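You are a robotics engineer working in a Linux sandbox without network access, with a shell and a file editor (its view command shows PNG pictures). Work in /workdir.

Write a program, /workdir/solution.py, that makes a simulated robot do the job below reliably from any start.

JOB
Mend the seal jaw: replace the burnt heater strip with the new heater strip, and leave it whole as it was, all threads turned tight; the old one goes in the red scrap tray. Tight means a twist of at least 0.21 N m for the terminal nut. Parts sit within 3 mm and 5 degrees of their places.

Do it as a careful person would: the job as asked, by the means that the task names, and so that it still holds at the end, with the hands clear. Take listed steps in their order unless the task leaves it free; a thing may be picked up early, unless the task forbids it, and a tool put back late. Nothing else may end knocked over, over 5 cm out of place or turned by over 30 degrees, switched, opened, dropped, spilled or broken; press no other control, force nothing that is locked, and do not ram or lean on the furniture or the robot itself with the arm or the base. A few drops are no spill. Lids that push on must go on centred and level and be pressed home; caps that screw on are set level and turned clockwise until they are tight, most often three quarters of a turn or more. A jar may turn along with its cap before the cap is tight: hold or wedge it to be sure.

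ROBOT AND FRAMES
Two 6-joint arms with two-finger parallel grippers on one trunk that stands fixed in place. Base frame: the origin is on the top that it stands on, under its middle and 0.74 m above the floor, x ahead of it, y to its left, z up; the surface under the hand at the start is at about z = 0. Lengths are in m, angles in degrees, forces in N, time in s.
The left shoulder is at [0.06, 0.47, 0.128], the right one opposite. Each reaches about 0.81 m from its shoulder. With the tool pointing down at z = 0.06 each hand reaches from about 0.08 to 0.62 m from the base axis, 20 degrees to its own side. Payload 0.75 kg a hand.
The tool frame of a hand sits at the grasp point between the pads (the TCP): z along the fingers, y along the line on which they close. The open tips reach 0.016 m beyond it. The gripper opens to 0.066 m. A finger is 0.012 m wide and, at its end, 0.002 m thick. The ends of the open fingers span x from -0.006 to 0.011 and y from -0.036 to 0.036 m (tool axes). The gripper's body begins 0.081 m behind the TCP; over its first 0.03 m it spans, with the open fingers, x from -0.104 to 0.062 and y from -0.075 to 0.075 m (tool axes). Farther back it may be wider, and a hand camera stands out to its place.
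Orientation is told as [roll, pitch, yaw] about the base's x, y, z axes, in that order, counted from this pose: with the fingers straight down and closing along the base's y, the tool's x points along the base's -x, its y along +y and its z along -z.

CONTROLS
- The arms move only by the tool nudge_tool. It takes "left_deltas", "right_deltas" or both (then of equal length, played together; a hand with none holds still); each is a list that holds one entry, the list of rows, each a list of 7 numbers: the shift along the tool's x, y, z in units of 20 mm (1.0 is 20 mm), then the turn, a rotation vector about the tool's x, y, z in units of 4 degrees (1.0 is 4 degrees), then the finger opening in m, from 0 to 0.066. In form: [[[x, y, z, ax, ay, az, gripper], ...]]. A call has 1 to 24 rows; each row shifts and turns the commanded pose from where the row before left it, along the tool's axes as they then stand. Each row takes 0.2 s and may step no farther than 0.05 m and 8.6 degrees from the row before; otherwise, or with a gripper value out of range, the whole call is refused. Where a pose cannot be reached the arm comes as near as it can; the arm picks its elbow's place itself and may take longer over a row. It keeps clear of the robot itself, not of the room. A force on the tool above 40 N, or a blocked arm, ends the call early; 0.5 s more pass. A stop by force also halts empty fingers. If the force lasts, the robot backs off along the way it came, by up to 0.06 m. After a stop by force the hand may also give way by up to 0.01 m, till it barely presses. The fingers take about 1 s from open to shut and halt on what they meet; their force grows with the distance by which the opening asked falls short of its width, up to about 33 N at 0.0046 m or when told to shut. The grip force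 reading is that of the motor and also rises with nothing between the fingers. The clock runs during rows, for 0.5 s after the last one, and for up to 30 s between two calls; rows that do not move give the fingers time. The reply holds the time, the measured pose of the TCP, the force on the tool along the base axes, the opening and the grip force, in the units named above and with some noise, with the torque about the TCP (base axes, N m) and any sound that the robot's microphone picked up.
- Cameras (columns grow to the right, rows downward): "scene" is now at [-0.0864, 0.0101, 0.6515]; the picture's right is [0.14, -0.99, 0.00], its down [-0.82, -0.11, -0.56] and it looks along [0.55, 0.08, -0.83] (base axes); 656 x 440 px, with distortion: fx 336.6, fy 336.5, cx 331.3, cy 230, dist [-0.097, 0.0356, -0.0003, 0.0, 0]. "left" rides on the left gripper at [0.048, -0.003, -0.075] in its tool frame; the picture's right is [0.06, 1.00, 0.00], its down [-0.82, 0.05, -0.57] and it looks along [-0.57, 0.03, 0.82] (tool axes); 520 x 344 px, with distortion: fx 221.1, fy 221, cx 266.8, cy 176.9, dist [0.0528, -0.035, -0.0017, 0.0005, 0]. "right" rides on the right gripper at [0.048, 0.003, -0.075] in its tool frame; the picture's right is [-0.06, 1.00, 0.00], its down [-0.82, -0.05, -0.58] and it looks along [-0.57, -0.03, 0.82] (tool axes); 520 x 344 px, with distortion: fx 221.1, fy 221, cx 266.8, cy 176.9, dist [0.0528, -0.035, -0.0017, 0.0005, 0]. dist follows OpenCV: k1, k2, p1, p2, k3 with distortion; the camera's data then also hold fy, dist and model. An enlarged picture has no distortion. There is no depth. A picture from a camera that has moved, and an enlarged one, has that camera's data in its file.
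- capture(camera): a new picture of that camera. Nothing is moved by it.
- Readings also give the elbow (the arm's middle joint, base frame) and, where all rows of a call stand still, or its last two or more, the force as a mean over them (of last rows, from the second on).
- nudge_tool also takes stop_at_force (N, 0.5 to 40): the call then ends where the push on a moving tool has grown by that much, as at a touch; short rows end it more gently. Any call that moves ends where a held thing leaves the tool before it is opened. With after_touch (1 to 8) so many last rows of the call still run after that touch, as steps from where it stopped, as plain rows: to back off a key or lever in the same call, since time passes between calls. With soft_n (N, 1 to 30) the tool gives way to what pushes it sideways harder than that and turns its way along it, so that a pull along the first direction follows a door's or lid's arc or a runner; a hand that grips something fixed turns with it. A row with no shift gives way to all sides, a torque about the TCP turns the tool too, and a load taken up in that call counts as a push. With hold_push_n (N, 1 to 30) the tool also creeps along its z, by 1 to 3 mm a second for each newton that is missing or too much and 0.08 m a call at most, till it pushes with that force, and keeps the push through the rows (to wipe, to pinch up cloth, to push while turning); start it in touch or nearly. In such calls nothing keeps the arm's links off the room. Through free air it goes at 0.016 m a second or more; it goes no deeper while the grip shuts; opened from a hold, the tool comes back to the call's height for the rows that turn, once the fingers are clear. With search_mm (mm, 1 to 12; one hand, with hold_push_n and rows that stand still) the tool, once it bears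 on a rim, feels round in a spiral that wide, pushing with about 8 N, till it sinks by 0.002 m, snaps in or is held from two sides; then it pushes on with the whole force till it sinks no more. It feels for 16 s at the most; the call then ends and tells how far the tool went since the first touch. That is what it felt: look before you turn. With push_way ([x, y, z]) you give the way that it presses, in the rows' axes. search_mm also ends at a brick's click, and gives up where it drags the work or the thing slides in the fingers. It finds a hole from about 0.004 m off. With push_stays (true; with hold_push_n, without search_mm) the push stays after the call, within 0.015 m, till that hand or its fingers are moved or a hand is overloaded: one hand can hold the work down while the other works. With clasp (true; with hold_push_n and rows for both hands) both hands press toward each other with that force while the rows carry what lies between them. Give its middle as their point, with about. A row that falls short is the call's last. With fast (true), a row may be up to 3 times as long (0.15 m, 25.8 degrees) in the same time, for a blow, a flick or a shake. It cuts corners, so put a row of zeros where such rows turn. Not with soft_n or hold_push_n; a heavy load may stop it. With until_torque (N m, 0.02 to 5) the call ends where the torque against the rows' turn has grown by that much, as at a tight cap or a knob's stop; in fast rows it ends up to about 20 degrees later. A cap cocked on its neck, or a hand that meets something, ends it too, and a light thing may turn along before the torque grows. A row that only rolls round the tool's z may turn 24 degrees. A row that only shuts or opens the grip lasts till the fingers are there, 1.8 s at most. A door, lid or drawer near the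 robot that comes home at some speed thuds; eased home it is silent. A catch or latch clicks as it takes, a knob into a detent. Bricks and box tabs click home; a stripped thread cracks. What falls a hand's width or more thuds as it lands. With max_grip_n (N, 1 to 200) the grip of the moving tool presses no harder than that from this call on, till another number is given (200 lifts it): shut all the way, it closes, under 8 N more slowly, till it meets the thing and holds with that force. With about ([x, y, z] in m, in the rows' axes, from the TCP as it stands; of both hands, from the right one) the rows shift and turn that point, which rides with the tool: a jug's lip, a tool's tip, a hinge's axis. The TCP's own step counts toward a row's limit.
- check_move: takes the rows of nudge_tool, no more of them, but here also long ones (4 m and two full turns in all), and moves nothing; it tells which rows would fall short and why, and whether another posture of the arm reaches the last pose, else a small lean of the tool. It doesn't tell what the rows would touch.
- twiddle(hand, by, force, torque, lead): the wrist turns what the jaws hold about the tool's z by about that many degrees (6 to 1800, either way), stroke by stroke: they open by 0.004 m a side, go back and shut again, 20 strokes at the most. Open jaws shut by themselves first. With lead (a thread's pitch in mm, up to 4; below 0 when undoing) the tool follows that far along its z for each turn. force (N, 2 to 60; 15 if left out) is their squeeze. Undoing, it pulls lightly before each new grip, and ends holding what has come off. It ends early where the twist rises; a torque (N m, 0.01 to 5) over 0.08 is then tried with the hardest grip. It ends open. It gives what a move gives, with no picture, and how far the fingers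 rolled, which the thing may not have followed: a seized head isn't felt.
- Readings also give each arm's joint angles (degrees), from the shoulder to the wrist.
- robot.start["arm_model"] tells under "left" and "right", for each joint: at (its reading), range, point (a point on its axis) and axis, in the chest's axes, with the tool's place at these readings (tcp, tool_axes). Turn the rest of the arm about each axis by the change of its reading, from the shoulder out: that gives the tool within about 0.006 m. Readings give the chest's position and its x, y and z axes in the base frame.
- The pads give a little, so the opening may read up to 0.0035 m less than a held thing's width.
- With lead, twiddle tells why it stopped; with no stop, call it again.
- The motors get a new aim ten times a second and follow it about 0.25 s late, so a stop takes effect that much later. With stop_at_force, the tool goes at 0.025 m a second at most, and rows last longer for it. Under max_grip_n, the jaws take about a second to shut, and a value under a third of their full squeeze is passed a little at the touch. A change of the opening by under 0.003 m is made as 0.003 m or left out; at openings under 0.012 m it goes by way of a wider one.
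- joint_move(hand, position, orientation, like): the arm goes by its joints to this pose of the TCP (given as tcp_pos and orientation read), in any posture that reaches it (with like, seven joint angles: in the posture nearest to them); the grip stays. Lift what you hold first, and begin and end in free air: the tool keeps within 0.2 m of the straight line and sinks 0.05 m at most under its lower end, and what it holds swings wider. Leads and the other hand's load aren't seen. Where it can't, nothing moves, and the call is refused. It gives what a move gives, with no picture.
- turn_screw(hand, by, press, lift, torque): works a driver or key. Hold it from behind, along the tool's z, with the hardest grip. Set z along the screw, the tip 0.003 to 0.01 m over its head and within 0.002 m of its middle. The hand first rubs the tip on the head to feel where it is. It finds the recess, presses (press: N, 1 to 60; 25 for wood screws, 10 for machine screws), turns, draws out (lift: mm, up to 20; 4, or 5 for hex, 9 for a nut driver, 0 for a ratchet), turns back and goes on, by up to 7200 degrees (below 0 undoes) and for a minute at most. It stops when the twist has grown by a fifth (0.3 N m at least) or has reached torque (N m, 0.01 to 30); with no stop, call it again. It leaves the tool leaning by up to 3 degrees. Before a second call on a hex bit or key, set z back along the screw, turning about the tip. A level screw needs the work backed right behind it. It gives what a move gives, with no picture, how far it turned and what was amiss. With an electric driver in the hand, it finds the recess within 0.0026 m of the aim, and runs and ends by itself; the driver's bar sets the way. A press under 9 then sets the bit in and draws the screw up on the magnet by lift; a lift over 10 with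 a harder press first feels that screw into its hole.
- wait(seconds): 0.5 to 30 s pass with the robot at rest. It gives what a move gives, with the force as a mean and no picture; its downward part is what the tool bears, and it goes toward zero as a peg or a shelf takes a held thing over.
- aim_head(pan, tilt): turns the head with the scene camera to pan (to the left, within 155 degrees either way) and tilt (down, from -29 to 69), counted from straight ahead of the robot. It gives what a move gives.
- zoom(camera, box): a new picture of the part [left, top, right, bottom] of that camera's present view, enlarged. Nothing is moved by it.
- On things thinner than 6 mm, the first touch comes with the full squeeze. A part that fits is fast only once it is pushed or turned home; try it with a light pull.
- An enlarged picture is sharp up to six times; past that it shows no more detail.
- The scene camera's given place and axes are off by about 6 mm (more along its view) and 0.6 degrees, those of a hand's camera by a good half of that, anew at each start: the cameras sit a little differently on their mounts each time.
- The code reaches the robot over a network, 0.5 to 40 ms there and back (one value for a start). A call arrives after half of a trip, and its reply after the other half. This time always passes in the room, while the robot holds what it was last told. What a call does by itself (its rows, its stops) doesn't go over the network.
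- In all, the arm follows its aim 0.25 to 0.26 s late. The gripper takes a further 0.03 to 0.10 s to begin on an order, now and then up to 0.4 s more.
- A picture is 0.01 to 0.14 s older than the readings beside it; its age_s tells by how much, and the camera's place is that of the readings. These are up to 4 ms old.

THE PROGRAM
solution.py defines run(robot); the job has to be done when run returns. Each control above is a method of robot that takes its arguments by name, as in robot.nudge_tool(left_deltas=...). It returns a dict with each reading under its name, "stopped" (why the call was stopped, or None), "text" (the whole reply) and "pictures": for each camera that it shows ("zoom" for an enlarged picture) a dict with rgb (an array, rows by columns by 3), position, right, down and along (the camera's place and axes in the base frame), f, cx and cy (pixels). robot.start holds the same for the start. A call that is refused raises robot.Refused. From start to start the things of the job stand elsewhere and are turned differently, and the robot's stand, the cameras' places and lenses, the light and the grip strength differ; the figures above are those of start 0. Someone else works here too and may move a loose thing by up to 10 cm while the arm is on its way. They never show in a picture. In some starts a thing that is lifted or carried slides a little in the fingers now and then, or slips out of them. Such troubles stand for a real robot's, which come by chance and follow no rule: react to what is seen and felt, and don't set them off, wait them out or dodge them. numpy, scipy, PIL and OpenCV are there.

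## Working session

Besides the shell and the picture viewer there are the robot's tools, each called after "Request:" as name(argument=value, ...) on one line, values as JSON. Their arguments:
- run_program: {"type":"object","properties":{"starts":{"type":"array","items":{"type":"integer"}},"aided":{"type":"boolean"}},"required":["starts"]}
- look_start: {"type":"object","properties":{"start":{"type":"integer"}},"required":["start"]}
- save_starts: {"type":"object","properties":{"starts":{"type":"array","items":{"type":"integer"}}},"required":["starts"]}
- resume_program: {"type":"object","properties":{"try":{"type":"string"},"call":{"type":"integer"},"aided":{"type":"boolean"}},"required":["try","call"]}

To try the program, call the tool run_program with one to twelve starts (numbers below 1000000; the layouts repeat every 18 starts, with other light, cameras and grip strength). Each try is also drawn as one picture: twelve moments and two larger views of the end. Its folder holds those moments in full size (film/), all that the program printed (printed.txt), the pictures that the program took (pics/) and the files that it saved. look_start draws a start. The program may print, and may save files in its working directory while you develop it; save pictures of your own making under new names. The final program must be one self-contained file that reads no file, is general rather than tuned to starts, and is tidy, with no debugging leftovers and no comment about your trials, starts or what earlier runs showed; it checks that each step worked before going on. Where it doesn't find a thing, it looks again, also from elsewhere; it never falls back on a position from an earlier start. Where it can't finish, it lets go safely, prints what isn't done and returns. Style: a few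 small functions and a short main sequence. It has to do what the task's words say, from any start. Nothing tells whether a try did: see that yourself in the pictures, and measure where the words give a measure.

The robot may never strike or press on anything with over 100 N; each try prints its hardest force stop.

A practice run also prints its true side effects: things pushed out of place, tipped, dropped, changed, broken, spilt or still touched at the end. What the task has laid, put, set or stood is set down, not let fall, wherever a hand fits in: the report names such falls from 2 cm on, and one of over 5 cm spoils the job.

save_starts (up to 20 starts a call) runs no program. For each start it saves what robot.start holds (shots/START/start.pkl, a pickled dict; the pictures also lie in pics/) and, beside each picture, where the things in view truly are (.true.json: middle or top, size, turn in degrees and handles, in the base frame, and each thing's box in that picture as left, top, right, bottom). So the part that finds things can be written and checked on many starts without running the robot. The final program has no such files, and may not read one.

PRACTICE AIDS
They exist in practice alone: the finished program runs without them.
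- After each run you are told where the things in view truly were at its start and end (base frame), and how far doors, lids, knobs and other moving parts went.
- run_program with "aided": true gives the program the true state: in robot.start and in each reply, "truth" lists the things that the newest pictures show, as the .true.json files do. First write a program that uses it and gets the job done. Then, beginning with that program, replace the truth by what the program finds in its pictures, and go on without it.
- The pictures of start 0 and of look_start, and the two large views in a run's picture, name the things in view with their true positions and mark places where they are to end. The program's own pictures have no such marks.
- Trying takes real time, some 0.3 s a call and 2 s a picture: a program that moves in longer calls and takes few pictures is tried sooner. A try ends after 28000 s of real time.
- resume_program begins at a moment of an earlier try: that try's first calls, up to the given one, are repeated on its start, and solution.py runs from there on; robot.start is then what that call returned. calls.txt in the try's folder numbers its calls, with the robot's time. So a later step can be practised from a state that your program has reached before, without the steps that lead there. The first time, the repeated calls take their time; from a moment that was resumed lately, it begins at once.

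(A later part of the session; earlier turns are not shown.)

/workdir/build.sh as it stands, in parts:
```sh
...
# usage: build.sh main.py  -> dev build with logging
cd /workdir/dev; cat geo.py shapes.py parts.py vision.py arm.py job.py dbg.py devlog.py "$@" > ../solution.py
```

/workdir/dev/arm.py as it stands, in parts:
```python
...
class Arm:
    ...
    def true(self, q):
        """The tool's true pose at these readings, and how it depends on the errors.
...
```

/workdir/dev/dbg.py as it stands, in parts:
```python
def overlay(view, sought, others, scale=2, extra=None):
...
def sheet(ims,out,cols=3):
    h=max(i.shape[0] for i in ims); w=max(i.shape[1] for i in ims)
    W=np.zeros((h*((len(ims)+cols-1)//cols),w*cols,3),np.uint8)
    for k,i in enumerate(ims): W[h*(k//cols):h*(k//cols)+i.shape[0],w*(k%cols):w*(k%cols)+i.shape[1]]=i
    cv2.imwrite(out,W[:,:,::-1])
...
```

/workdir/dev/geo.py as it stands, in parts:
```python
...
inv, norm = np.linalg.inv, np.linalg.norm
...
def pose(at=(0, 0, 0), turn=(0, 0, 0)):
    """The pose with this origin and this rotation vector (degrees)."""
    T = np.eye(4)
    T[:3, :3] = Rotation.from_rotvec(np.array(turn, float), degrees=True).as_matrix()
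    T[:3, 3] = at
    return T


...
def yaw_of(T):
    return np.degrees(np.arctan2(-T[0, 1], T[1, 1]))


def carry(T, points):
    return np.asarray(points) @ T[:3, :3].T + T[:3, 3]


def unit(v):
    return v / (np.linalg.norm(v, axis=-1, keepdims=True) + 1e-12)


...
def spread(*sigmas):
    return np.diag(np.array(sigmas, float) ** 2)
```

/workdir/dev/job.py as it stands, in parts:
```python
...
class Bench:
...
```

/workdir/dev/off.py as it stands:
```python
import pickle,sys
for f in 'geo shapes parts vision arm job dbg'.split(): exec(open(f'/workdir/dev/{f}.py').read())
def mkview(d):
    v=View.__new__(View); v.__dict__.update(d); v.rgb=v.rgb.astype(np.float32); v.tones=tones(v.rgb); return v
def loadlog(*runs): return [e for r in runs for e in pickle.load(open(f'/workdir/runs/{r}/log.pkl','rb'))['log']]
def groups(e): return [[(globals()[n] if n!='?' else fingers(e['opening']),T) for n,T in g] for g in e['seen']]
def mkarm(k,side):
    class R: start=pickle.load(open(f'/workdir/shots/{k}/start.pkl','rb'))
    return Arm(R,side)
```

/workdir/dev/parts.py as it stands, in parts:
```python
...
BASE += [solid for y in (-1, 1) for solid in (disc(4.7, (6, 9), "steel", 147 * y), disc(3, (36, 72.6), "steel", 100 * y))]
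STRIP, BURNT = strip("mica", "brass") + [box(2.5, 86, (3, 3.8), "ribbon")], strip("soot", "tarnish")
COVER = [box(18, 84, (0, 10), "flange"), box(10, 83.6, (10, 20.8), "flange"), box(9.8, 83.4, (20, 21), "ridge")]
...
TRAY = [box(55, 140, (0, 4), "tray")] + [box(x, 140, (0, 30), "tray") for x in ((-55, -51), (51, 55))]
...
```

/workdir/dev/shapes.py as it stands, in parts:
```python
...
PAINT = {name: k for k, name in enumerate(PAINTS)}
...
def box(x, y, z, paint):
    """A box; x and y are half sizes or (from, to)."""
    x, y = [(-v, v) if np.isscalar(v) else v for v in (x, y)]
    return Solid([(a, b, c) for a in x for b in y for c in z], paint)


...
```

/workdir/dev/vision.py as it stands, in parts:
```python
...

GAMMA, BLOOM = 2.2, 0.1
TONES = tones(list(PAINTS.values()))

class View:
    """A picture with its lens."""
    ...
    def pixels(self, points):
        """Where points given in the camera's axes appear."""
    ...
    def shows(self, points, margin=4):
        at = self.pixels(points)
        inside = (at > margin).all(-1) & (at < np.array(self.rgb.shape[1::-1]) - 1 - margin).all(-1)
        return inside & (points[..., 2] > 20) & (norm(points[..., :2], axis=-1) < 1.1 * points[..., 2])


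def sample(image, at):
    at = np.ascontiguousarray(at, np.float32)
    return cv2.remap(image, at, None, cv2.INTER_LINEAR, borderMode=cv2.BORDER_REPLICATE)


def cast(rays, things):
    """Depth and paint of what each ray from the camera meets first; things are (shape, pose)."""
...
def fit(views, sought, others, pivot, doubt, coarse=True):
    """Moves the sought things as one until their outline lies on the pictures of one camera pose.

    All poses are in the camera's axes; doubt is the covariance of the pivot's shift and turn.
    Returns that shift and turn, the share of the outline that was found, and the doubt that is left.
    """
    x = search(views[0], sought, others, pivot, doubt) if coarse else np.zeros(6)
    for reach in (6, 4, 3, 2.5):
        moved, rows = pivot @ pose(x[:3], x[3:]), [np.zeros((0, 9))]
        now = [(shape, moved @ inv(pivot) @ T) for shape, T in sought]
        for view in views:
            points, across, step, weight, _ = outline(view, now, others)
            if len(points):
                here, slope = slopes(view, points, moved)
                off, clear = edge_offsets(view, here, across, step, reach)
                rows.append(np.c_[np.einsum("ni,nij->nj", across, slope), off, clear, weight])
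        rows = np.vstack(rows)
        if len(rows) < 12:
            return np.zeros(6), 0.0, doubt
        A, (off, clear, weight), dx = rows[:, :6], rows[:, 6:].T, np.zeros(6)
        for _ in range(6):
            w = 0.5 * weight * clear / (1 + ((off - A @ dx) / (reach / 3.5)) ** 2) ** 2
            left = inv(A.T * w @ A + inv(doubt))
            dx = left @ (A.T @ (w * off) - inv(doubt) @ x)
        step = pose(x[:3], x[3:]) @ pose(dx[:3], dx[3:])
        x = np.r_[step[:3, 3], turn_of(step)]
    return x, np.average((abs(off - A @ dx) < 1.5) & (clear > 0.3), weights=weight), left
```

View /workdir/pics/m.png

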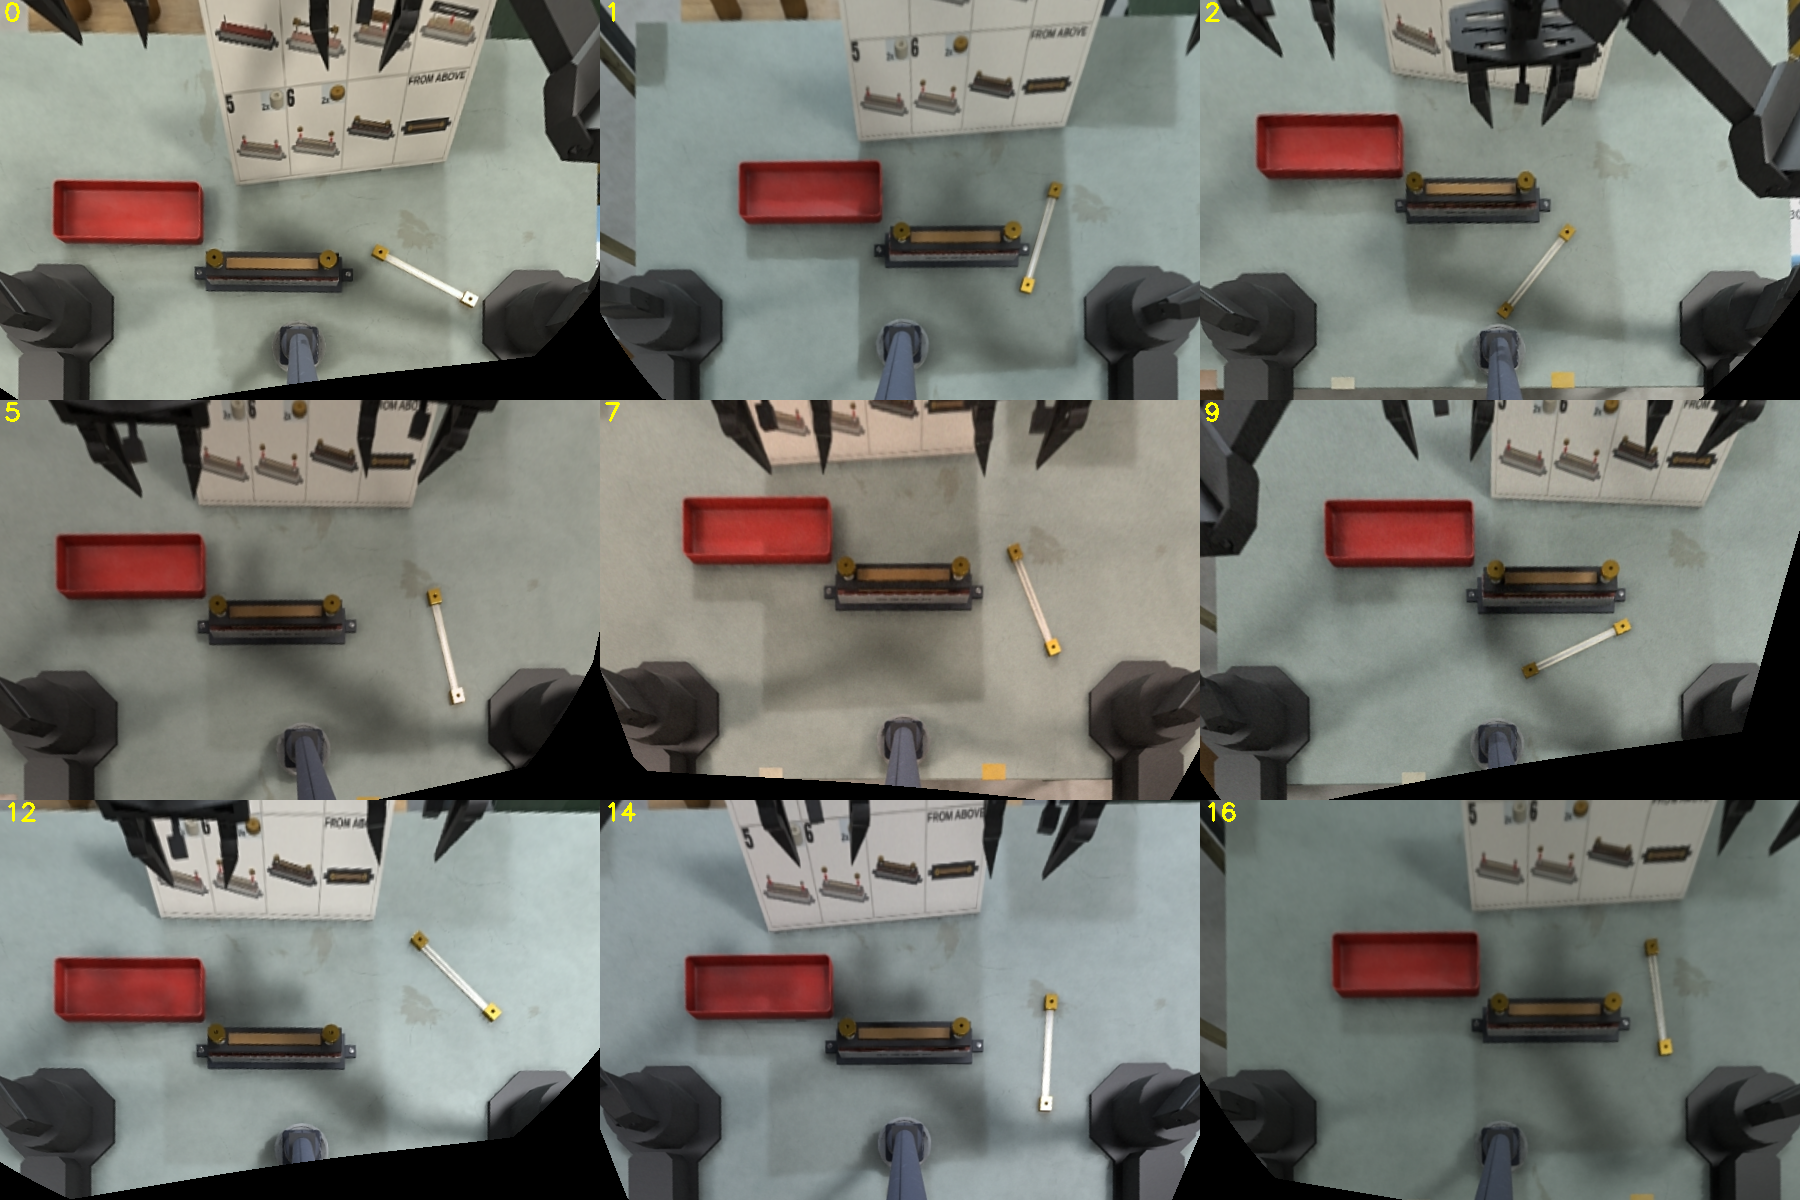

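```bash
cd /workdir/dev; cat >> vision.py <<'E'


def ground(half_x, half_y, z, step):
    """A level grid of points round the origin."""
    x, y = np.meshgrid(*[np.arange(-(h // step), h // step + 1) * step for h in (half_x, half_y)], indexing="ij")
    return np.dstack([x, y, x * 0 + z])


def table_tones(view, points):
    """The picture's tones at a grid of points, less those of the table; not a number out of view."""
    flat = points.reshape(-1, 3)
    image = sample(view.tones, view.pixels(flat).reshape(*points.shape[:2], 2))
    image[~view.shows(flat).reshape(points.shape[:2])] = np.nan
    return image - np.nanmedian(image, axis=(0, 1))


def scan(view, sought, middle, reach, yaws):
    """Level poses round the middle pose at which the picture looks most like the sought things, best first."""
    size = abs(np.vstack([carry(T, s.points) for shape, T in sought for s in shape])).max(0) * (1, 1, 0.7) + (8, 8, 0)
    wide = reach + norm(size[:2])
    stress = np.array([0.6, 1, 0.7], np.float32)
    top = np.nan_to_num(table_tones(view, carry(middle, ground(wide, wide, size[2], 2)))) * stress
    centre, found = (len(top) - 1) / 2, []
    for yaw in yaws:
        turned, patch = middle @ pose(turn=(0, 0, yaw)), ground(*size, 2)
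        paints = cast(unit(carry(turned, patch).reshape(-1, 3)), [(shape, turned @ T) for shape, T in sought])[1]
        model = (TONES[paints] - TONES[PAINT["table"]]).reshape(patch.shape) * stress
        image = cv2.warpAffine(top, cv2.getRotationMatrix2D((centre, centre), -yaw, 1), top.shape[:2])
        cost = cv2.matchTemplate(image, model, cv2.TM_SQDIFF)
        for _ in range(4):
            k = np.array(np.unravel_index(cost.argmin(), cost.shape))
            found.append((cost.min(), turned @ pose((*(2 * k + 1 - cost.shape), 0))))
            cv2.circle(cost, (int(k[1]), int(k[0])), 12, float("inf"), -1)
    found = [T for _, T in sorted(found, key=lambda pair: pair[0])]
    return [T for k, T in enumerate(found) if all(norm(T[:3, 3] - U[:3, 3]) > 20 for U in found[:k])]
E
cat > s2.py <<'E'
exec(open('/workdir/dev/off.py').read())
import json,glob,time
for k in [int(a) for a in sys.argv[1:]] or range(18):
    st=pickle.load(open(f'/workdir/shots/{k}/start.pkl','rb')); v=View(st['pictures']['scene'])
    T={t['name']:t for t in json.load(open(glob.glob(f'/workdir/shots/{k}/pics/*scene.true.json')[0]))['things'] if 'centre' in t}
    b=Bench(None,[]); C=inv(v.told); out=[]
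    for name,sought in (('clamp frame',[(t.shape,t.seat) for n,t in b.things.items() if n not in('scrap tray','new strip')]),('red scrap tray',[(TRAY,pose())]),('new heater strip',[(STRIP,pose())])):
        t0=time.time(); c=scan(v,sought,C@pose((280,0,0)),480,range(-90,90,5)); res=[]
        for P in c[:3]:
            x,share,_=fit([v],[(s,P@U) for s,U in sought],[],P,spread(4,4,.1,.1,.1,2.5)); W=v.told@P@pose(x[:3],x[3:])
            res.append((share,W))
        W=res[0][1]; e=np.r_[W[:2,3]-np.array(T[name]['centre'][:2])*1000,(yaw_of(W)-T[name]['yaw']-90+90)%180-90]
        out.append(f"{e.round(1)} {np.array([r[0] for r in res])} {time.time()-t0:.0f}s")
    print(k,*out)
E
python3 s2.py
```

```text
0 [ 1.6  2.6 -0.7] [0.88 0.63 0.28] 4s [ 7.   3.6 -0.7] [0.95 0.65 0.6 ] 2s [143.3  74.  -72.7] [0.13 0.15 0.1 ] 2s
1 [101.  -85.6 -81.6] [0.17 0.87 0.13] 4s [ -2.1 -12.4   0.4] [0.67 0.5  0.51] 2s [-1.6 -6.9 -0.4] [0.42 0.32 0.25] 2s
2 [-11.9   2.6   0.3] [0.9  0.25 0.13] 4s [-12.3  -2.9   0.4] [0.7  0.55 0.54] 2s [-5.9 11.9 -2.6] [0.65 0.15 0.49] 2s
3 [ 5.   1.8 -0.5] [0.94 0.18 0.08] 4s [10.   1.6 -0.5] [0.98 0.82 0.77] 2s [ 6.5 -1.3  1.1] [0.76 0.31 0.38] 2s
4 [ 1.7 -0.6 -0.5] [0.95 0.25 0.13] 4s [ 6.2 -2.  -0.3] [0.97 0.81 0.76] 2s [-0.4 -0.5 -0.3] [0.89 0.37 0.35] 2s
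5 [-3.9 -3.3  0.3] [0.95 0.14 0.31] 4s [-3.5 -3.6  0.2] [0.97 0.82 0.65] 2s [ 90.8 120.2  81.4] [0.41 0.27 0.09] 2s
6 [-1.4 -6.9 -0.1] [0.94 0.06 0.1 ] 4s [  0.5 -11.5   0.2] [0.96 0.77 0.78] 2s [ 6.5 -2.6 -1.2] [0.6  0.08 0.26] 2s
7 [13.9 -6.1  0.1] [0.98 0.28 0.66] 4s [16.2 -5.9  0.2] [0.97 0.8  0.76] 2s [14.7 -8.7 -1. ] [0.89 0.21 0.31] 2s
8 [ 6.4 -0.7  0.4] [0.93 0.26 0.06] 4s [6.7 1.6 0.4] [1.   0.81 0.77] 2s [ 6.8 -3.4  0.1] [0.91 0.36 0.38] 2s
9 [8.2 9.2 0.2] [0.95 0.06 0.09] 4s [10.2 15.5  0. ] [0.97 0.78 0.76] 3s [8.  8.8 0.2] [0.79 0.2  0.1 ] 2s
10 [ 8.6 -7.8 -0.5] [0.91 0.16 0.07] 4s [15.   1.7 -0.7] [1.   0.83 0.78] 3s [  5.4 -12.2  -1.4] [0.91 0.48 0.36] 2s
11 [-0.6  2.8  0.6] [0.87 0.22 0.09] 4s [-3.2 -5.1  0.5] [0.69 0.49 0.52] 3s [-0.4 15.8 -0.5] [0.94 0.47 0.54] 3s
12 [-2.9 -1.7 -0.3] [0.91 0.14 0.28] 4s [ 0.9  0.2 -0.3] [0.99 0.85 0.62] 2s [-1.6 -8.1  0.5] [1.   0.29 0.54] 2s
13 [ -6.5 -10.6  -0.9] [0.95 0.66 0.22] 4s [ -0.2 -11.7  -0.8] [0.95 0.71 0.75] 2s [231.5 -23.8 -51.1] [0.46 0.64 0.58] 2s
14 [ 6.3 -7.3  0.3] [0.96 0.09 0.25] 4s [ 6.8 -9.8  0.4] [0.84 0.72 0.58] 2s [208.2 -29.1  -6.8] [0.18 0.11 0.49] 2s
15 [ 2.9  1.  -0.4] [0.98 0.11 0.08] 4s [ 6.4 -0.7 -0.9] [0.97 0.82 0.76] 3s [9.2 7.2 0. ] [0.64 0.58 0.1 ] 2s
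16 [0.1 0.2 0.4] [0.96 0.18 0.02] 5s [-0.1  0.1  0.5] [0.95 0.79 0.76] 3s [ 1.4 -1.9  2. ] [0.67 0.39 0.18] 2s
17 [ 3.8  3.6 -0. ] [0.93 0.05 0.02] 4s [6.3 6.4 0.1] [0.97 0.76 0.74] 2s [ 6.9  3.9 -0.5] [0.95 0.21 0.39] 2s
```

```bash
cd /workdir/dev; python3 - <<'E'
s=open('vision.py').read()
a=s.index('def table_tones')
s=s[:a]+'''def top_view(view, points):
    """The picture's tones at a grid of points; not a number where it does not show them."""
    flat = points.reshape(-1, 3)
    image = sample(view.tones, view.pixels(flat).reshape(*points.shape[:2], 2))
    image[~view.shows(flat).reshape(points.shape[:2])] = np.nan
    return image


def ridges(image):
    """Steps of tone down the rows and along the columns, with strong ones counting no more than clear ones."""
    steps = np.nan_to_num(np.gradient(cv2.GaussianBlur(image, (0, 0), 1.5), axis=(0, 1)))
    return steps / np.sqrt(0.05 ** 2 + (steps ** 2).sum((0, 3), keepdims=True))


def scan(view, sought, middle, reach, yaws):
    """Level poses round the middle pose at which the picture looks most like the sought things, best first."""
    size = abs(np.vstack([carry(T, s.points) for shape, T in sought for s in shape])).max(0) * (1, 1, 0.7) + (10, 10, 0)
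    wide = reach + norm(size[:2])
    top, found = top_view(view, carry(middle, ground(wide, wide, size[2], 2))), []
    for yaw in yaws:
        turned, patch = middle @ pose(turn=(0, 0, yaw)), ground(*size, 2)
        paints = cast(unit(carry(turned, patch).reshape(-1, 3)), [(shape, turned @ T) for shape, T in sought])[1]
        model = ridges(TONES[paints].reshape(patch.shape))
        spin = cv2.getRotationMatrix2D((len(top) // 2,) * 2, -yaw, 1)
        image = ridges(cv2.warpAffine(top, spin, top.shape[:2], borderValue=(np.nan,) * 3))
        score = sum(cv2.matchTemplate(a, b, cv2.TM_CCORR) for a, b in zip(image, model)) / (model ** 2).sum()
        for _ in range(4):
            k = np.array(np.unravel_index(score.argmax(), score.shape))
            found.append((score.max(), turned @ pose((*(2 * k + 1 - score.shape), 0))))
            cv2.circle(score, (int(k[1]), int(k[0])), 12, 0, -1)
    found = sorted(found, key=lambda pair: -pair[0])
    return [(s, T) for k, (s, T) in enumerate(found) if all(norm(T[:3, 3] - U[:3, 3]) > 20 for _, U in found[:k])]
'''
open('vision.py','w').write(s)
s=open('s2.py').read()
s=s.replace("for P in c[:3]:","for sc,P in c[:2]:").replace("res.append((share,W))","res.append((share,W,sc))").replace("{np.array([r[0] for r in res])}","{np.array([r[0] for r in res])}{np.array([r[2] for r in res])}")
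open('s2.py','w').write(s)
E
python3 s2.py
```

```text
0 [ 1.6  2.6 -0.7] [0.88 0.6 ][0.64 0.48] 6s [ 7.   3.5 -0.8] [0.95 0.65][0.9  0.49] 5s [ 37.7 317.8  26.4] [0.49 0.51][0.48 0.44] 4s
1 [-0.1 -4.   0.5] [0.87 0.64][0.66 0.48] 6s [ -2.1 -12.4   0.4] [0.67 0.51][0.93 0.48] 5s [-1.6 -6.9 -0.4] [0.42 0.59][0.56 0.48] 4s
2 [-11.9   2.6   0.3] [0.9 0.7][0.77 0.52] 7s [-12.3  -2.9   0.4] [0.7  0.52][0.95 0.47] 5s [-5.9 11.9 -2.6] [0.65 0.6 ][0.66 0.42] 4s
3 [ 5.   1.9 -0.5] [0.94 0.65][0.66 0.47] 6s [10.1  1.8 -0.5] [0.98 0.76][0.98 0.51] 4s [ 6.6 -1.3  1.1] [0.76 0.48][0.6  0.46] 4s
4 [ 1.7 -0.5 -0.5] [0.95 0.63][0.8  0.51] 6s [ 6.3 -2.  -0.3] [0.97 0.76][0.99 0.49] 4s [-0.9 -0.6 -0.3] [0.88 0.53][0.51 0.43] 4s
5 [-3.9 -3.3  0.3] [0.95 0.66][0.79 0.51] 6s [-3.4 -3.6  0.2] [0.97 0.66][0.96 0.5 ] 4s [ 68.7 338.7  77.5] [0.55 0.53][0.42 0.41] 4s
6 [-1.4 -6.9 -0.1] [0.94 0.67][0.81 0.52] 6s [  0.5 -11.5   0.2] [0.96 0.81][0.97 0.48] 4s [ 6.5 -2.6 -1.2] [0.6  0.55][0.52 0.4 ] 4s
7 [13.9 -6.1  0.1] [0.98 0.66][0.88 0.55] 6s [16.2 -5.9  0.2] [0.97 0.78][0.97 0.5 ] 4s [14.7 -8.7 -1. ] [0.89 0.37][0.59 0.41] 4s
8 [ 6.4 -0.3  0.4] [0.93 0.65][0.79 0.51] 6s [6.8 1.8 0.4] [0.99 0.8 ][0.97 0.51] 5s [ 7.6 -3.8  0.2] [0.9  0.54][0.59 0.43] 4s
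9 [8.2 9.3 0.2] [0.95 0.64][0.81 0.55] 7s [10.3 15.5  0.1] [0.97 0.75][0.96 0.5 ] 6s [8.  8.8 0.2] [0.79 0.38][0.57 0.41] 5s
10 [ 8.6 -7.2 -0.5] [0.92 0.68][0.82 0.53] 7s [15.   1.7 -0.7] [1.   0.82][0.94 0.51] 5s [  5.4 -12.2  -1.4] [0.91 0.52][0.5  0.43] 4s
11 [-0.6  2.8  0.6] [0.87 0.67][0.71 0.48] 7s [-3.2 -5.1  0.5] [0.69 0.58][0.94 0.49] 4s [ 0.2 16.1 -0.5] [0.91 0.54][0.5  0.42] 4s
12 [-2.9 -1.7 -0.3] [0.91 0.65][0.74 0.48] 6s [ 0.9  0.2 -0.3] [0.99 0.63][0.94 0.51] 5s [-1.6 -8.1  0.5] [1.   0.46][0.64 0.47] 4s
13 [ -6.5 -10.4  -0.9] [0.95 0.66][0.72 0.51] 7s [ -0.2 -11.7  -0.8] [0.95 0.08][0.95 0.46] 5s [125.3  78.6  19.7] [0.58 0.64][0.43 0.43] 4s
14 [ 6.3 -7.3  0.3] [0.96 0.69][0.72 0.46] 6s [  6.9 -10.    0.4] [0.84 0.58][0.96 0.5 ] 4s [ 62.2 287.4 -86.4] [0.47 0.49][0.45 0.42] 4s
15 [ 2.9  1.1 -0.4] [0.98 0.69][0.83 0.52] 6s [ 6.7 -0.7 -0.8] [0.98 0.76][0.99 0.48] 4s [9.2 7.2 0. ] [0.64 0.56][0.6 0.4] 4s
16 [0.1 0.3 0.4] [0.96 0.64][0.75 0.51] 6s [-0.1  0.1  0.5] [0.95 0.76][1.  0.5] 4s [ 1.4 -1.9  2. ] [0.67 0.43][0.55 0.45] 4s
17 [ 3.8  3.7 -0. ] [0.93 0.65][0.75 0.51] 6s [6.4 6.4 0.1] [0.97 0.75][0.99 0.51] 5s [ 6.9  3.2 -0.5] [0.95 0.51][0.55 0.43] 4s
```

```bash
cd /workdir/dev; cp parts.py parts_rib.py; python3 - <<'E'
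s=open('parts.py').read()
s=s.replace(''' + [box(2.5, 86, (3, 3.8), "ribbon")]''','')
open('parts.py','w').write(s)
s=open('s2.py').read()
s=s.replace("t0=time.time();","\n        if name[0]!='n': continue\n        t0=time.time();")
open('s3.py','w').write(s)
E
python3 s3.py; cat > s4.py <<'E'
exec(open('/workdir/dev/off.py').read())
RIB=STRIP+[box(2.5, 86, (3, 3.8), "ribbon")]
ims=[]
for e in loadlog('015_start4'):
    if [n for n,T in e['seen'][0]]==['STRIP']:
        V=[mkview(d) for d in e['views']]; s,o=groups(e)
        for shape in (RIB,STRIP):
            x,share,left=fit(V,[(shape,s[0][1])],o,e['pivot'],spread(3,3,2,1,1,1)); print(e['call'],x,round(share,2))
        M=e['pivot']@pose(x[:3],x[3:])@inv(e['pivot'])
        ims+=[overlay(v,[(STRIP,M@s[0][1])],o,1) for v in V[:3]]
sheet(ims[:9],'/workdir/pics/m.png',3)
E
python3 s4.py
```

```text
0 [ 26.5 318.   24.4] [0.51 0.5 ][0.69 0.64] 4s
1 [1.  1.5 0.3] [0.93 0.39][0.75 0.7 ] 4s
2 [-9.3  7.5  0.3] [0.92 0.69][0.71 0.66] 4s
3 [ 4.2  1.1 -0.6] [0.87 0.6 ][0.72 0.66] 4s
4 [-0.9 -0.6 -0.5] [0.91 0.55][0.73 0.65] 4s
5 [ 72.8 328.8  77.5] [0.41 0.7 ][0.65 0.61] 4s
6 [-1.9 -5.9 -0.9] [0.97 0.71][0.8  0.64] 4s
7 [14.5 -8.4 -1.1] [0.98 0.57][0.71 0.62] 4s
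8 [ 7.3 -4.   0. ] [0.95 0.66][0.68 0.64] 4s
9 [8.1 8.8 0.1] [0.99 0.56][0.8  0.63] 4s
10 [  5.3 -12.   -1.3] [0.94 0.69][0.66 0.61] 4s
11 [-0.  16.3 -0.4] [0.94 0.63][0.67 0.66] 4s
12 [-2.4 -7.5 -0.3] [1.   0.57][0.72 0.68] 4s
13 [ -7.7 -10.   -1.7] [0.9  0.69][0.69 0.66] 4s
14 [ 8.9 -7.5 -0.1] [0.88 0.51][0.67 0.66] 4s
15 [1.7 1.9 0.1] [1.   0.64][0.74 0.62] 4s
16 [ 0.8 -0.3 -0.3] [0.91 0.64][0.69 0.66] 4s
17 [ 7.1  3.2 -0.3] [0.97 0.66][0.65 0.64] 4s
188 [-1.89  0.41  0.01 -0.07 -0.11  0.45] 0.99
188 [-1.91  0.38  0.03 -0.17 -0.14  0.44] 0.98
192 [-0.17 -0.11  0.38 -0.   -0.01  0.09] 0.99
192 [-0.24 -0.12  0.43 -0.05 -0.02  0.07] 0.98
198 [ 0.22 -0.12  0.06 -0.04  0.04 -0.2 ] 0.97
198 [ 0.24 -0.1   0.06 -0.04  0.   -0.2 ] 0.93
202 [-0.01 -0.55  0.22  0.04 -0.1  -0.01] 0.62
202 [ 0.04 -0.47  0.1   0.09 -0.12  0.01] 0.9
216 [ 0.5   1.34 -1.62  0.09 -0.22  0.02] 0.92
216 [ 0.53  1.44 -1.71  0.08 -0.16  0.04] 0.98
```

```bash
cd /workdir/dev; python3 - <<'E'
s=open('vision.py').read()
s=s.replace('''    return x, np.average((abs(off - A @ dx) < 1.5) & (clear > 0.3), weights=weight), left
''','''    found, telling = (abs(off - A @ dx) < 1.5) & (clear > 0.3), A[:, :2] ** 2 + 0.005 * (A[:, :2] ** 2).mean()
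    SH[:] = [np.average(found, weights=weight)] + [np.average(found, weights=weight * w) for w in telling.T]
    return x, min(np.average(found, weights=weight * w) for w in telling.T), left
''').replace("GAMMA, BLOOM = 2.2, 0.1","SH=[]\nGAMMA, BLOOM = 2.2, 0.1")
open('vision.py','w').write(s)
E
cat > s5.py <<'E'
exec(open('/workdir/dev/off.py').read())
for e in loadlog('015_start4'):
    V=[mkview(d) for d in e['views']]; s,o=groups(e); names='+'.join(n for n,T in e['seen'][0])[:26]
    s=[(a,e['M']@T) for a,T in s]; P=e['M']@e['pivot']
    x,share,left=fit(V,s,o,P,spread(3,3,2,1,1,1)); t=f"{e['call']} {names:26} {x} {np.array(SH)}"
    for by in ((0,25,0),(14,0,0)):
        W=P@pose(by)@inv(P)
        x,share,left=fit(V,[(a,W@T) for a,T in s],o,W@P,spread(3,3,2,1,1,1)); t+=f" | {x[:2]} {np.array(SH)}"
    print(t)
E
python3 s5.py
```

```text
11 BASE+BURNT+COVER+FRAME+BUS [-0.16 -0.32 -3.12 -0.84 -0.1   0.08] [0.88 0.81 0.86] | [ -0.21 -10.04] [0.53 0.43 0.04] | [-14.15  -0.32] [0.88 0.81 0.86]
14 BASE+BURNT+COVER+FRAME+BUS [ 0.04 -0.62 -2.12  0.01 -0.04 -0.03] [0.88 0.75 0.88] | [-0.45 -8.28] [0.56 0.42 0.03] | [-13.94  -0.62] [0.87 0.74 0.88]
35 NUT                        [ 0.13 -0.52 -1.03 -0.14  0.06 -0.04] [0.81 0.75 0.83] | [-0.94 -6.5 ] [0.07 0.06 0.05] | [-13.72  -0.42] [0.79 0.72 0.82]
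41 NUT                        [ 0.01  0.02  0.28 -0.31 -0.22  0.02] [0.63 0.73 0.63] | [-0.28 -6.32] [0.03 0.   0.04] | [-13.95   0.06] [0.64 0.73 0.65]
44 BASE+BURNT+COVER+FRAME+BUS [ 0.12 -0.44 -1.12 -0.26 -0.23  0.01] [0.9  0.87 0.87] | [ 0.04 -2.69] [0.48 0.35 0.03] | [-7.53 -0.36] [0.32 0.11 0.41]
47 BASE+BURNT+COVER+FRAME+BUS [ 0.14 -0.47 -1.07 -0.24 -0.12  0.05] [0.92 0.91 0.88] | [-0.19 -2.94] [0.47 0.32 0.07] | [-13.86  -0.47] [0.92 0.91 0.88]
54 BUSH                       [ 0.11 -0.77 -1.43  0.05 -0.13  0.01] [0.8 0.8 0.8] | [-4.81 -8.01] [0.09 0.06 0.09] | [-4.18  6.77] [0.19 0.2  0.14]
60 BUSH                       [-0.04 -0.92 -2.39  0.06  0.25 -0.02] [0.95 0.91 0.97] | [ 0.85 -1.83] [0.02 0.   0.01] | [-14.03  -0.93] [0.96 0.92 0.99]
64 BASE+BURNT+COVER+FRAME+BUS [ 0.15  0.71 -2.51 -0.27  0.11 -0.  ] [0.94 0.91 0.92] | [ 0.25 -9.82] [0.44 0.48 0.11] | [-13.83   0.71] [0.94 0.9  0.9 ]
67 BASE+BURNT+COVER+FRAME+BUS [ 0.02  0.68 -2.07 -0.2   0.01 -0.02] [0.94 0.87 0.91] | [ 0.41 -9.3 ] [0.45 0.49 0.11] | [-13.97   0.68] [0.94 0.86 0.91]
86 NUT                        [-0.01  0.4  -0.91  0.02 -0.04 -0.03] [0.97 0.99 0.96] | [-6.42 -6.24] [0.06 0.02 0.07] | [-13.95   0.41] [0.97 0.99 0.96]
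92 NUT                        [-0.19  0.04 -0.15 -0.15  0.01  0.08] [0.79 0.77 0.73] | [-1.05 -6.42] [0.06 0.05 0.1 ] | [-13.9   0.2] [0.9  0.84 0.88]
95 BASE+BURNT+COVER+FRAME+BUS [ 0.02  0.7  -2.34 -0.34  0.02 -0.05] [0.94 0.97 0.92] | [ 0.2  -9.77] [0.44 0.53 0.13] | [-13.98   0.7 ] [0.94 0.97 0.92]
98 BASE+BURNT+COVER+FRAME+BUS [ 0.01  0.67 -1.77 -0.24  0.   -0.05] [0.94 0.92 0.9 ] | [ 0.04 -9.19] [0.44 0.54 0.15] | [-13.99   0.67] [0.94 0.92 0.9 ]
103 BUSH                       [-0.01  0.81 -1.53  0.01 -0.02  0.01] [1. 1. 1.] | [-3.16 -4.73] [0.11 0.15 0.08] | [-13.98   0.82] [1. 1. 1.]
109 BUSH                       [ 0.02  0.85 -2.19  0.23 -0.01  0.03] [0.95 0.98 0.9 ] | [1.82 2.06] [0.06 0.03 0.01] | [-13.96   0.86] [0.96 0.98 0.93]
113 BASE+BURNT+COVER+FRAME     [-0.01  2.54 -2.4   0.2  -0.02 -0.04] [0.95 0.92 0.86] | [ 0.01 -6.17] [0.68 0.75 0.05] | [-14.01   2.53] [0.95 0.92 0.86]
117 BASE+BURNT+COVER+FRAME     [-0.14  1.55 -1.61  0.63 -0.3  -0.1 ] [0.97 0.99 0.78] | [  0.8  -16.03] [0.68 0.65 0.25] | [-14.13   1.56] [0.97 0.99 0.78]
124 FRAME                      [ 0.01 -0.27  0.09  0.03 -0.03  0.01] [0.96 0.97 0.96] | [-0.01 -0.03] [0.75 0.86 0.11] | [-13.99  -0.27] [0.96 0.97 0.96]
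131 FRAME                      [-0.01 -0.23  0.14  0.03  0.03 -0.  ] [0.95 0.92 0.94] | [-0.01 -4.19] [0.76 0.81 0.1 ] | [-14.01  -0.22] [0.95 0.93 0.94]
135 BASE+BURNT+COVER           [-0.08  1.51 -1.2  -0.14  0.11 -0.  ] [0.94 0.93 0.92] | [-0.08 -7.15] [0.74 0.79 0.08] | [-14.08   1.52] [0.94 0.92 0.92]
139 BASE+BURNT+COVER           [ 0.    0.96 -0.47 -0.16 -0.25 -0.02] [0.93 0.9  1.  ] | [ 0.01 -3.21] [0.74 0.81 0.05] | [-13.99   0.96] [0.92 0.9  0.99]
146 COVER                      [ 0.05  0.01  0.09  0.01 -0.55 -0.  ] [0.89 0.92 0.99] | [ 0.44 -1.56] [0.61 0.63 0.07] | [-13.96   0.01] [0.85 0.85 0.99]
153 COVER                      [-0.06 -0.17  0.33 -0.03 -0.21 -0.06] [0.78 0.68 0.99] | [ 0.24 -1.58] [0.64 0.57 0.05] | [-13.89   1.61] [0.78 0.66 0.96]
158 BASE+BURNT                 [ 0.02 -0.47 -0.38 -0.03 -0.59 -0.02] [0.98 0.99 0.85] | [0.02 2.15] [0.71 0.69 0.15] | [-13.98  -0.47] [0.98 0.99 0.85]
162 BASE+BURNT                 [ 0.04 -0.64 -0.53 -0.08 -0.44  0.01] [0.98 0.98 0.84] | [0.03 2.06] [0.77 0.76 0.17] | [-13.96  -0.65] [0.98 0.98 0.84]
170 BURNT                      [ 0.01  0.6   0.23 -0.04 -0.07 -0.  ] [0.95 0.97 0.75] | [-0.    2.41] [0.65 0.62 0.25] | [ 7.53 -0.13] [0.22 0.18 0.3 ]
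177 BURNT                      [ 0.01  0.3   0.46  0.13 -0.14  0.01] [0.88 0.88 0.68] | [-0.   -6.89] [0.69 0.72 0.23] | [-13.99   0.3 ] [0.87 0.87 0.68]
182 BASE                       [ 0.09  2.36 -1.41 -0.18 -0.01  0.05] [0.96 0.98 0.83] | [ 0.34 -0.85] [0.69 0.78 0.02] | [-13.89   2.36] [0.96 0.97 0.83]
188 STRIP                      [-0.07 -0.04 -0.   -0.12 -0.07 -0.  ] [0.97 0.85 1.  ] | [-1.46 -8.09] [0.11 0.08 0.05] | [-13.79   0.03] [0.98 0.89 1.  ]
192 STRIP                      [-0.13 -0.01  0.06 -0.03 -0.02 -0.02] [0.98 0.9  1.  ] | [-1.34 -7.77] [0.12 0.1  0.08] | [-13.59   0.13] [0.99 0.93 1.  ]
198 STRIP                      [ 0.01 -0.08  0.05 -0.    0.01 -0.  ] [0.93 0.96 0.72] | [ -0.   -23.38] [0.95 0.98 0.77] | [-4.36 -0.25] [0.42 0.44 0.23]
202 STRIP                      [ 0.04  0.15 -0.13  0.04 -0.02  0.02] [0.89 0.87 0.75] | [  0.04 -20.84] [0.86 0.89 0.52] | [-13.96   0.18] [0.91 0.9  0.75]
205 BASE                       [-0.    1.83 -1.9   0.09  0.02  0.04] [1. 1. 1.] | [-0.03  0.69] [0.73 0.89 0.02] | [-13.92   1.8 ] [1. 1. 1.]
216 STRIP                      [ 0.05  0.47 -0.5   0.1  -0.22  0.01] [0.98 0.98 0.85] | [ 0.04 -1.47] [0.74 0.77 0.07] | [-13.94   0.5 ] [0.98 0.98 0.91]
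220 BASE+STRIP                 [ 0.06  2.6  -1.62 -0.26  0.08 -0.02] [0.93 0.93 0.62] | [ 0.06 -1.92] [0.71 0.77 0.04] | [-13.94   2.6 ] [0.93 0.94 0.66]
224 COVER                      [ 0.13  0.16 -0.7   0.62 -0.45  0.06] [0.77 0.74 0.92] | [ 0.74 -0.07] [0.62 0.52 0.05] | [-13.83   0.24] [0.78 0.76 0.93]
228 COVER                      [ 0.04  0.03  0.1  -0.05 -0.42  0.  ] [0.74 0.7  0.82] | [0.21 0.13] [0.56 0.54 0.12] | [-13.76   2.4 ] [0.7  0.63 0.98]
235 COVER                      [ 0.07  0.11  0.11 -0.01 -0.65  0.01] [0.8  0.78 0.93] | [ 0.49 -3.79] [0.63 0.65 0.35] | [-12.78   7.73] [0.74 0.73 0.65]
239 COVER                      [ 0.11  0.11  0.14  0.02 -0.73  0.02] [0.84 0.85 0.99] | [ 0.4  -0.48] [0.54 0.5  0.06] | [ 4.17 -0.6 ] [0.34 0.35 0.08]
242 BASE+STRIP                 [ 0.47 -0.05 -0.06 -0.02 -0.04 -0.03] [1. 1. 1.] | [0.5  0.13] [0.8  0.79 0.14] | [-2.05 -0.  ] [0. 0. 0.]
253 COVER                      [ 0.1   0.44 -0.45  0.49 -0.43  0.07] [0.74 0.81 0.98] | [0.07 0.35] [0.62 0.7  0.06] | [-13.88   0.43] [0.73 0.81 0.99]
257 BASE+STRIP+COVER           [ 0.23  2.27 -1.92 -0.06  0.19  0.  ] [0.82 0.78 0.68] | [ 0.18 -1.5 ] [0.7  0.72 0.04] | [-13.77   2.32] [0.82 0.78 0.66]
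261 FRAME                      [ 0.01 -0.18  0.16 -0.   -0.2  -0.  ] [0.95 0.92 0.97] | [-0.03 -4.38] [0.75 0.81 0.1 ] | [-13.99  -0.18] [0.95 0.92 0.97]
265 FRAME                      [ 0.   -0.21  0.1   0.02 -0.12 -0.  ] [0.93 0.9  0.97] | [-0.05  6.35] [0.77 0.79 0.4 ] | [-14.    -0.21] [0.93 0.9  0.97]
271 FRAME                      [ 0.02 -0.24  0.09  0.02 -0.04  0.01] [0.92 0.93 0.98] | [0.03 0.13] [0.73 0.83 0.18] | [-13.98  -0.24] [0.92 0.93 0.98]
275 FRAME                      [ 0.02 -0.27  0.09  0.02 -0.04  0.01] [0.95 0.97 0.96] | [ 0.03 -6.14] [0.76 0.88 0.09] | [-9.08  0.81] [0.29 0.16 0.68]
278 BASE+STRIP+COVER           [ 0.3   2.53 -2.98  0.47 -0.49  0.07] [0.53 0.47 0.83] | [0.79 0.45] [0.48 0.43 0.02] | [-13.12   7.18] [0.59 0.38 0.74]
292 FRAME                      [-0.11  0.03 -0.05  0.05 -0.33 -0.07] [0.97 0.98 0.93] | [-0.11 -1.04] [0.43 0.59 0.01] | [-13.81   0.01] [0.97 0.98 0.92]
295 BASE+STRIP+COVER+FRAME     [-0.06  0.69 -2.22 -0.22 -0.07 -0.02] [0.86 0.91 0.64] | [-0.09 -9.24] [0.46 0.55 0.17] | [-13.41   0.7 ] [0.76 0.6  0.6 ]
298 BUSH                       [ 0.01  0.78 -2.31  0.19  0.03  0.05] [0.93 0.97 0.89] | [ 2.07 -0.8 ] [0.09 0.02 0.09] | [-13.97   0.78] [0.94 0.97 0.89]
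301 BUSH                       [-0.    0.88 -2.05 -0.2  -0.02  0.03] [0.99 1.   1.  ] | [6.12 0.3 ] [0.13 0.09 0.04] | [-13.97   0.88] [0.99 1.   1.  ]
308 BUSH                       [-0.02  0.76 -1.46 -0.13 -0.03 -0.01] [0.94 0.91 0.94] | [-5.37 -5.49] [0.11 0.09 0.12] | [-13.97   0.76] [0.94 0.9  0.94]
311 BUSH                       [ 0.02  0.82 -1.46  0.19 -0.04  0.  ] [1. 1. 1.] | [-2.61 -4.48] [0.12 0.18 0.1 ] | [-13.95   0.82] [1. 1. 1.]
313 BASE+STRIP+COVER+FRAME     [ 0.01  0.69 -2.33 -0.24 -0.03 -0.03] [0.83 0.92 0.52] | [ 1.03 -8.43] [0.47 0.7  0.17] | [-12.79  -2.1 ] [0.73 0.63 0.7 ]
323 BUSH                       [ 0.02  0.49 -1.63 -0.01  0.01 -0.05] [0.94 0.92 0.99] | [-6.69  0.12] [0.05 0.08 0.01] | [-13.92   0.52] [0.95 0.92 0.99]
327 BASE+STRIP+COVER+FRAME+BUS [-0.   -0.64 -2.42 -0.31 -0.02  0.03] [0.78 0.86 0.44] | [ 0.17 -3.82] [0.55 0.47 0.14] | [-13.93  -0.65] [0.78 0.86 0.44]
330 BUSH                       [-0.05 -0.93 -2.41  0.03  0.32  0.06] [0.96 0.94 1.  ] | [-1.54 -1.83] [0.02 0.   0.01] | [-14.03  -0.95] [0.96 0.94 1.  ]
333 BUSH                       [-0.04 -0.87 -1.79  0.11 -0.26 -0.  ] [1. 1. 1.] | [ 1.45 -9.58] [0.02 0.01 0.02] | [-14.02  -0.87] [1. 1. 1.]
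339 BUSH                       [ 0.09 -0.67 -1.16  0.12  0.03  0.  ] [0.59 0.61 0.57] | [-0.15 -6.71] [0.08 0.02 0.13] | [-2.75  2.62] [0.11 0.11 0.07]
342 BUSH                       [ 0.12 -0.72 -1.29  0.02 -0.09  0.01] [0.85 0.81 0.84] | [-4.18 -7.61] [0.1  0.07 0.08] | [-5.78  8.22] [0.19 0.15 0.2 ]
344 BASE+STRIP+COVER+FRAME+BUS [-0.01 -0.59 -2.44 -0.52 -0.07  0.04] [0.78 0.83 0.47] | [-0.17 -3.52] [0.49 0.39 0.18] | [-13.97  -0.59] [0.78 0.83 0.47]
360 BUSH                       [ 0.03 -0.66 -1.82 -0.02 -0.14  0.04] [0.97 0.96 1.  ] | [1.82 8.68] [0.16 0.02 0.25] | [-13.92  -0.64] [0.97 0.96 1.  ]
```

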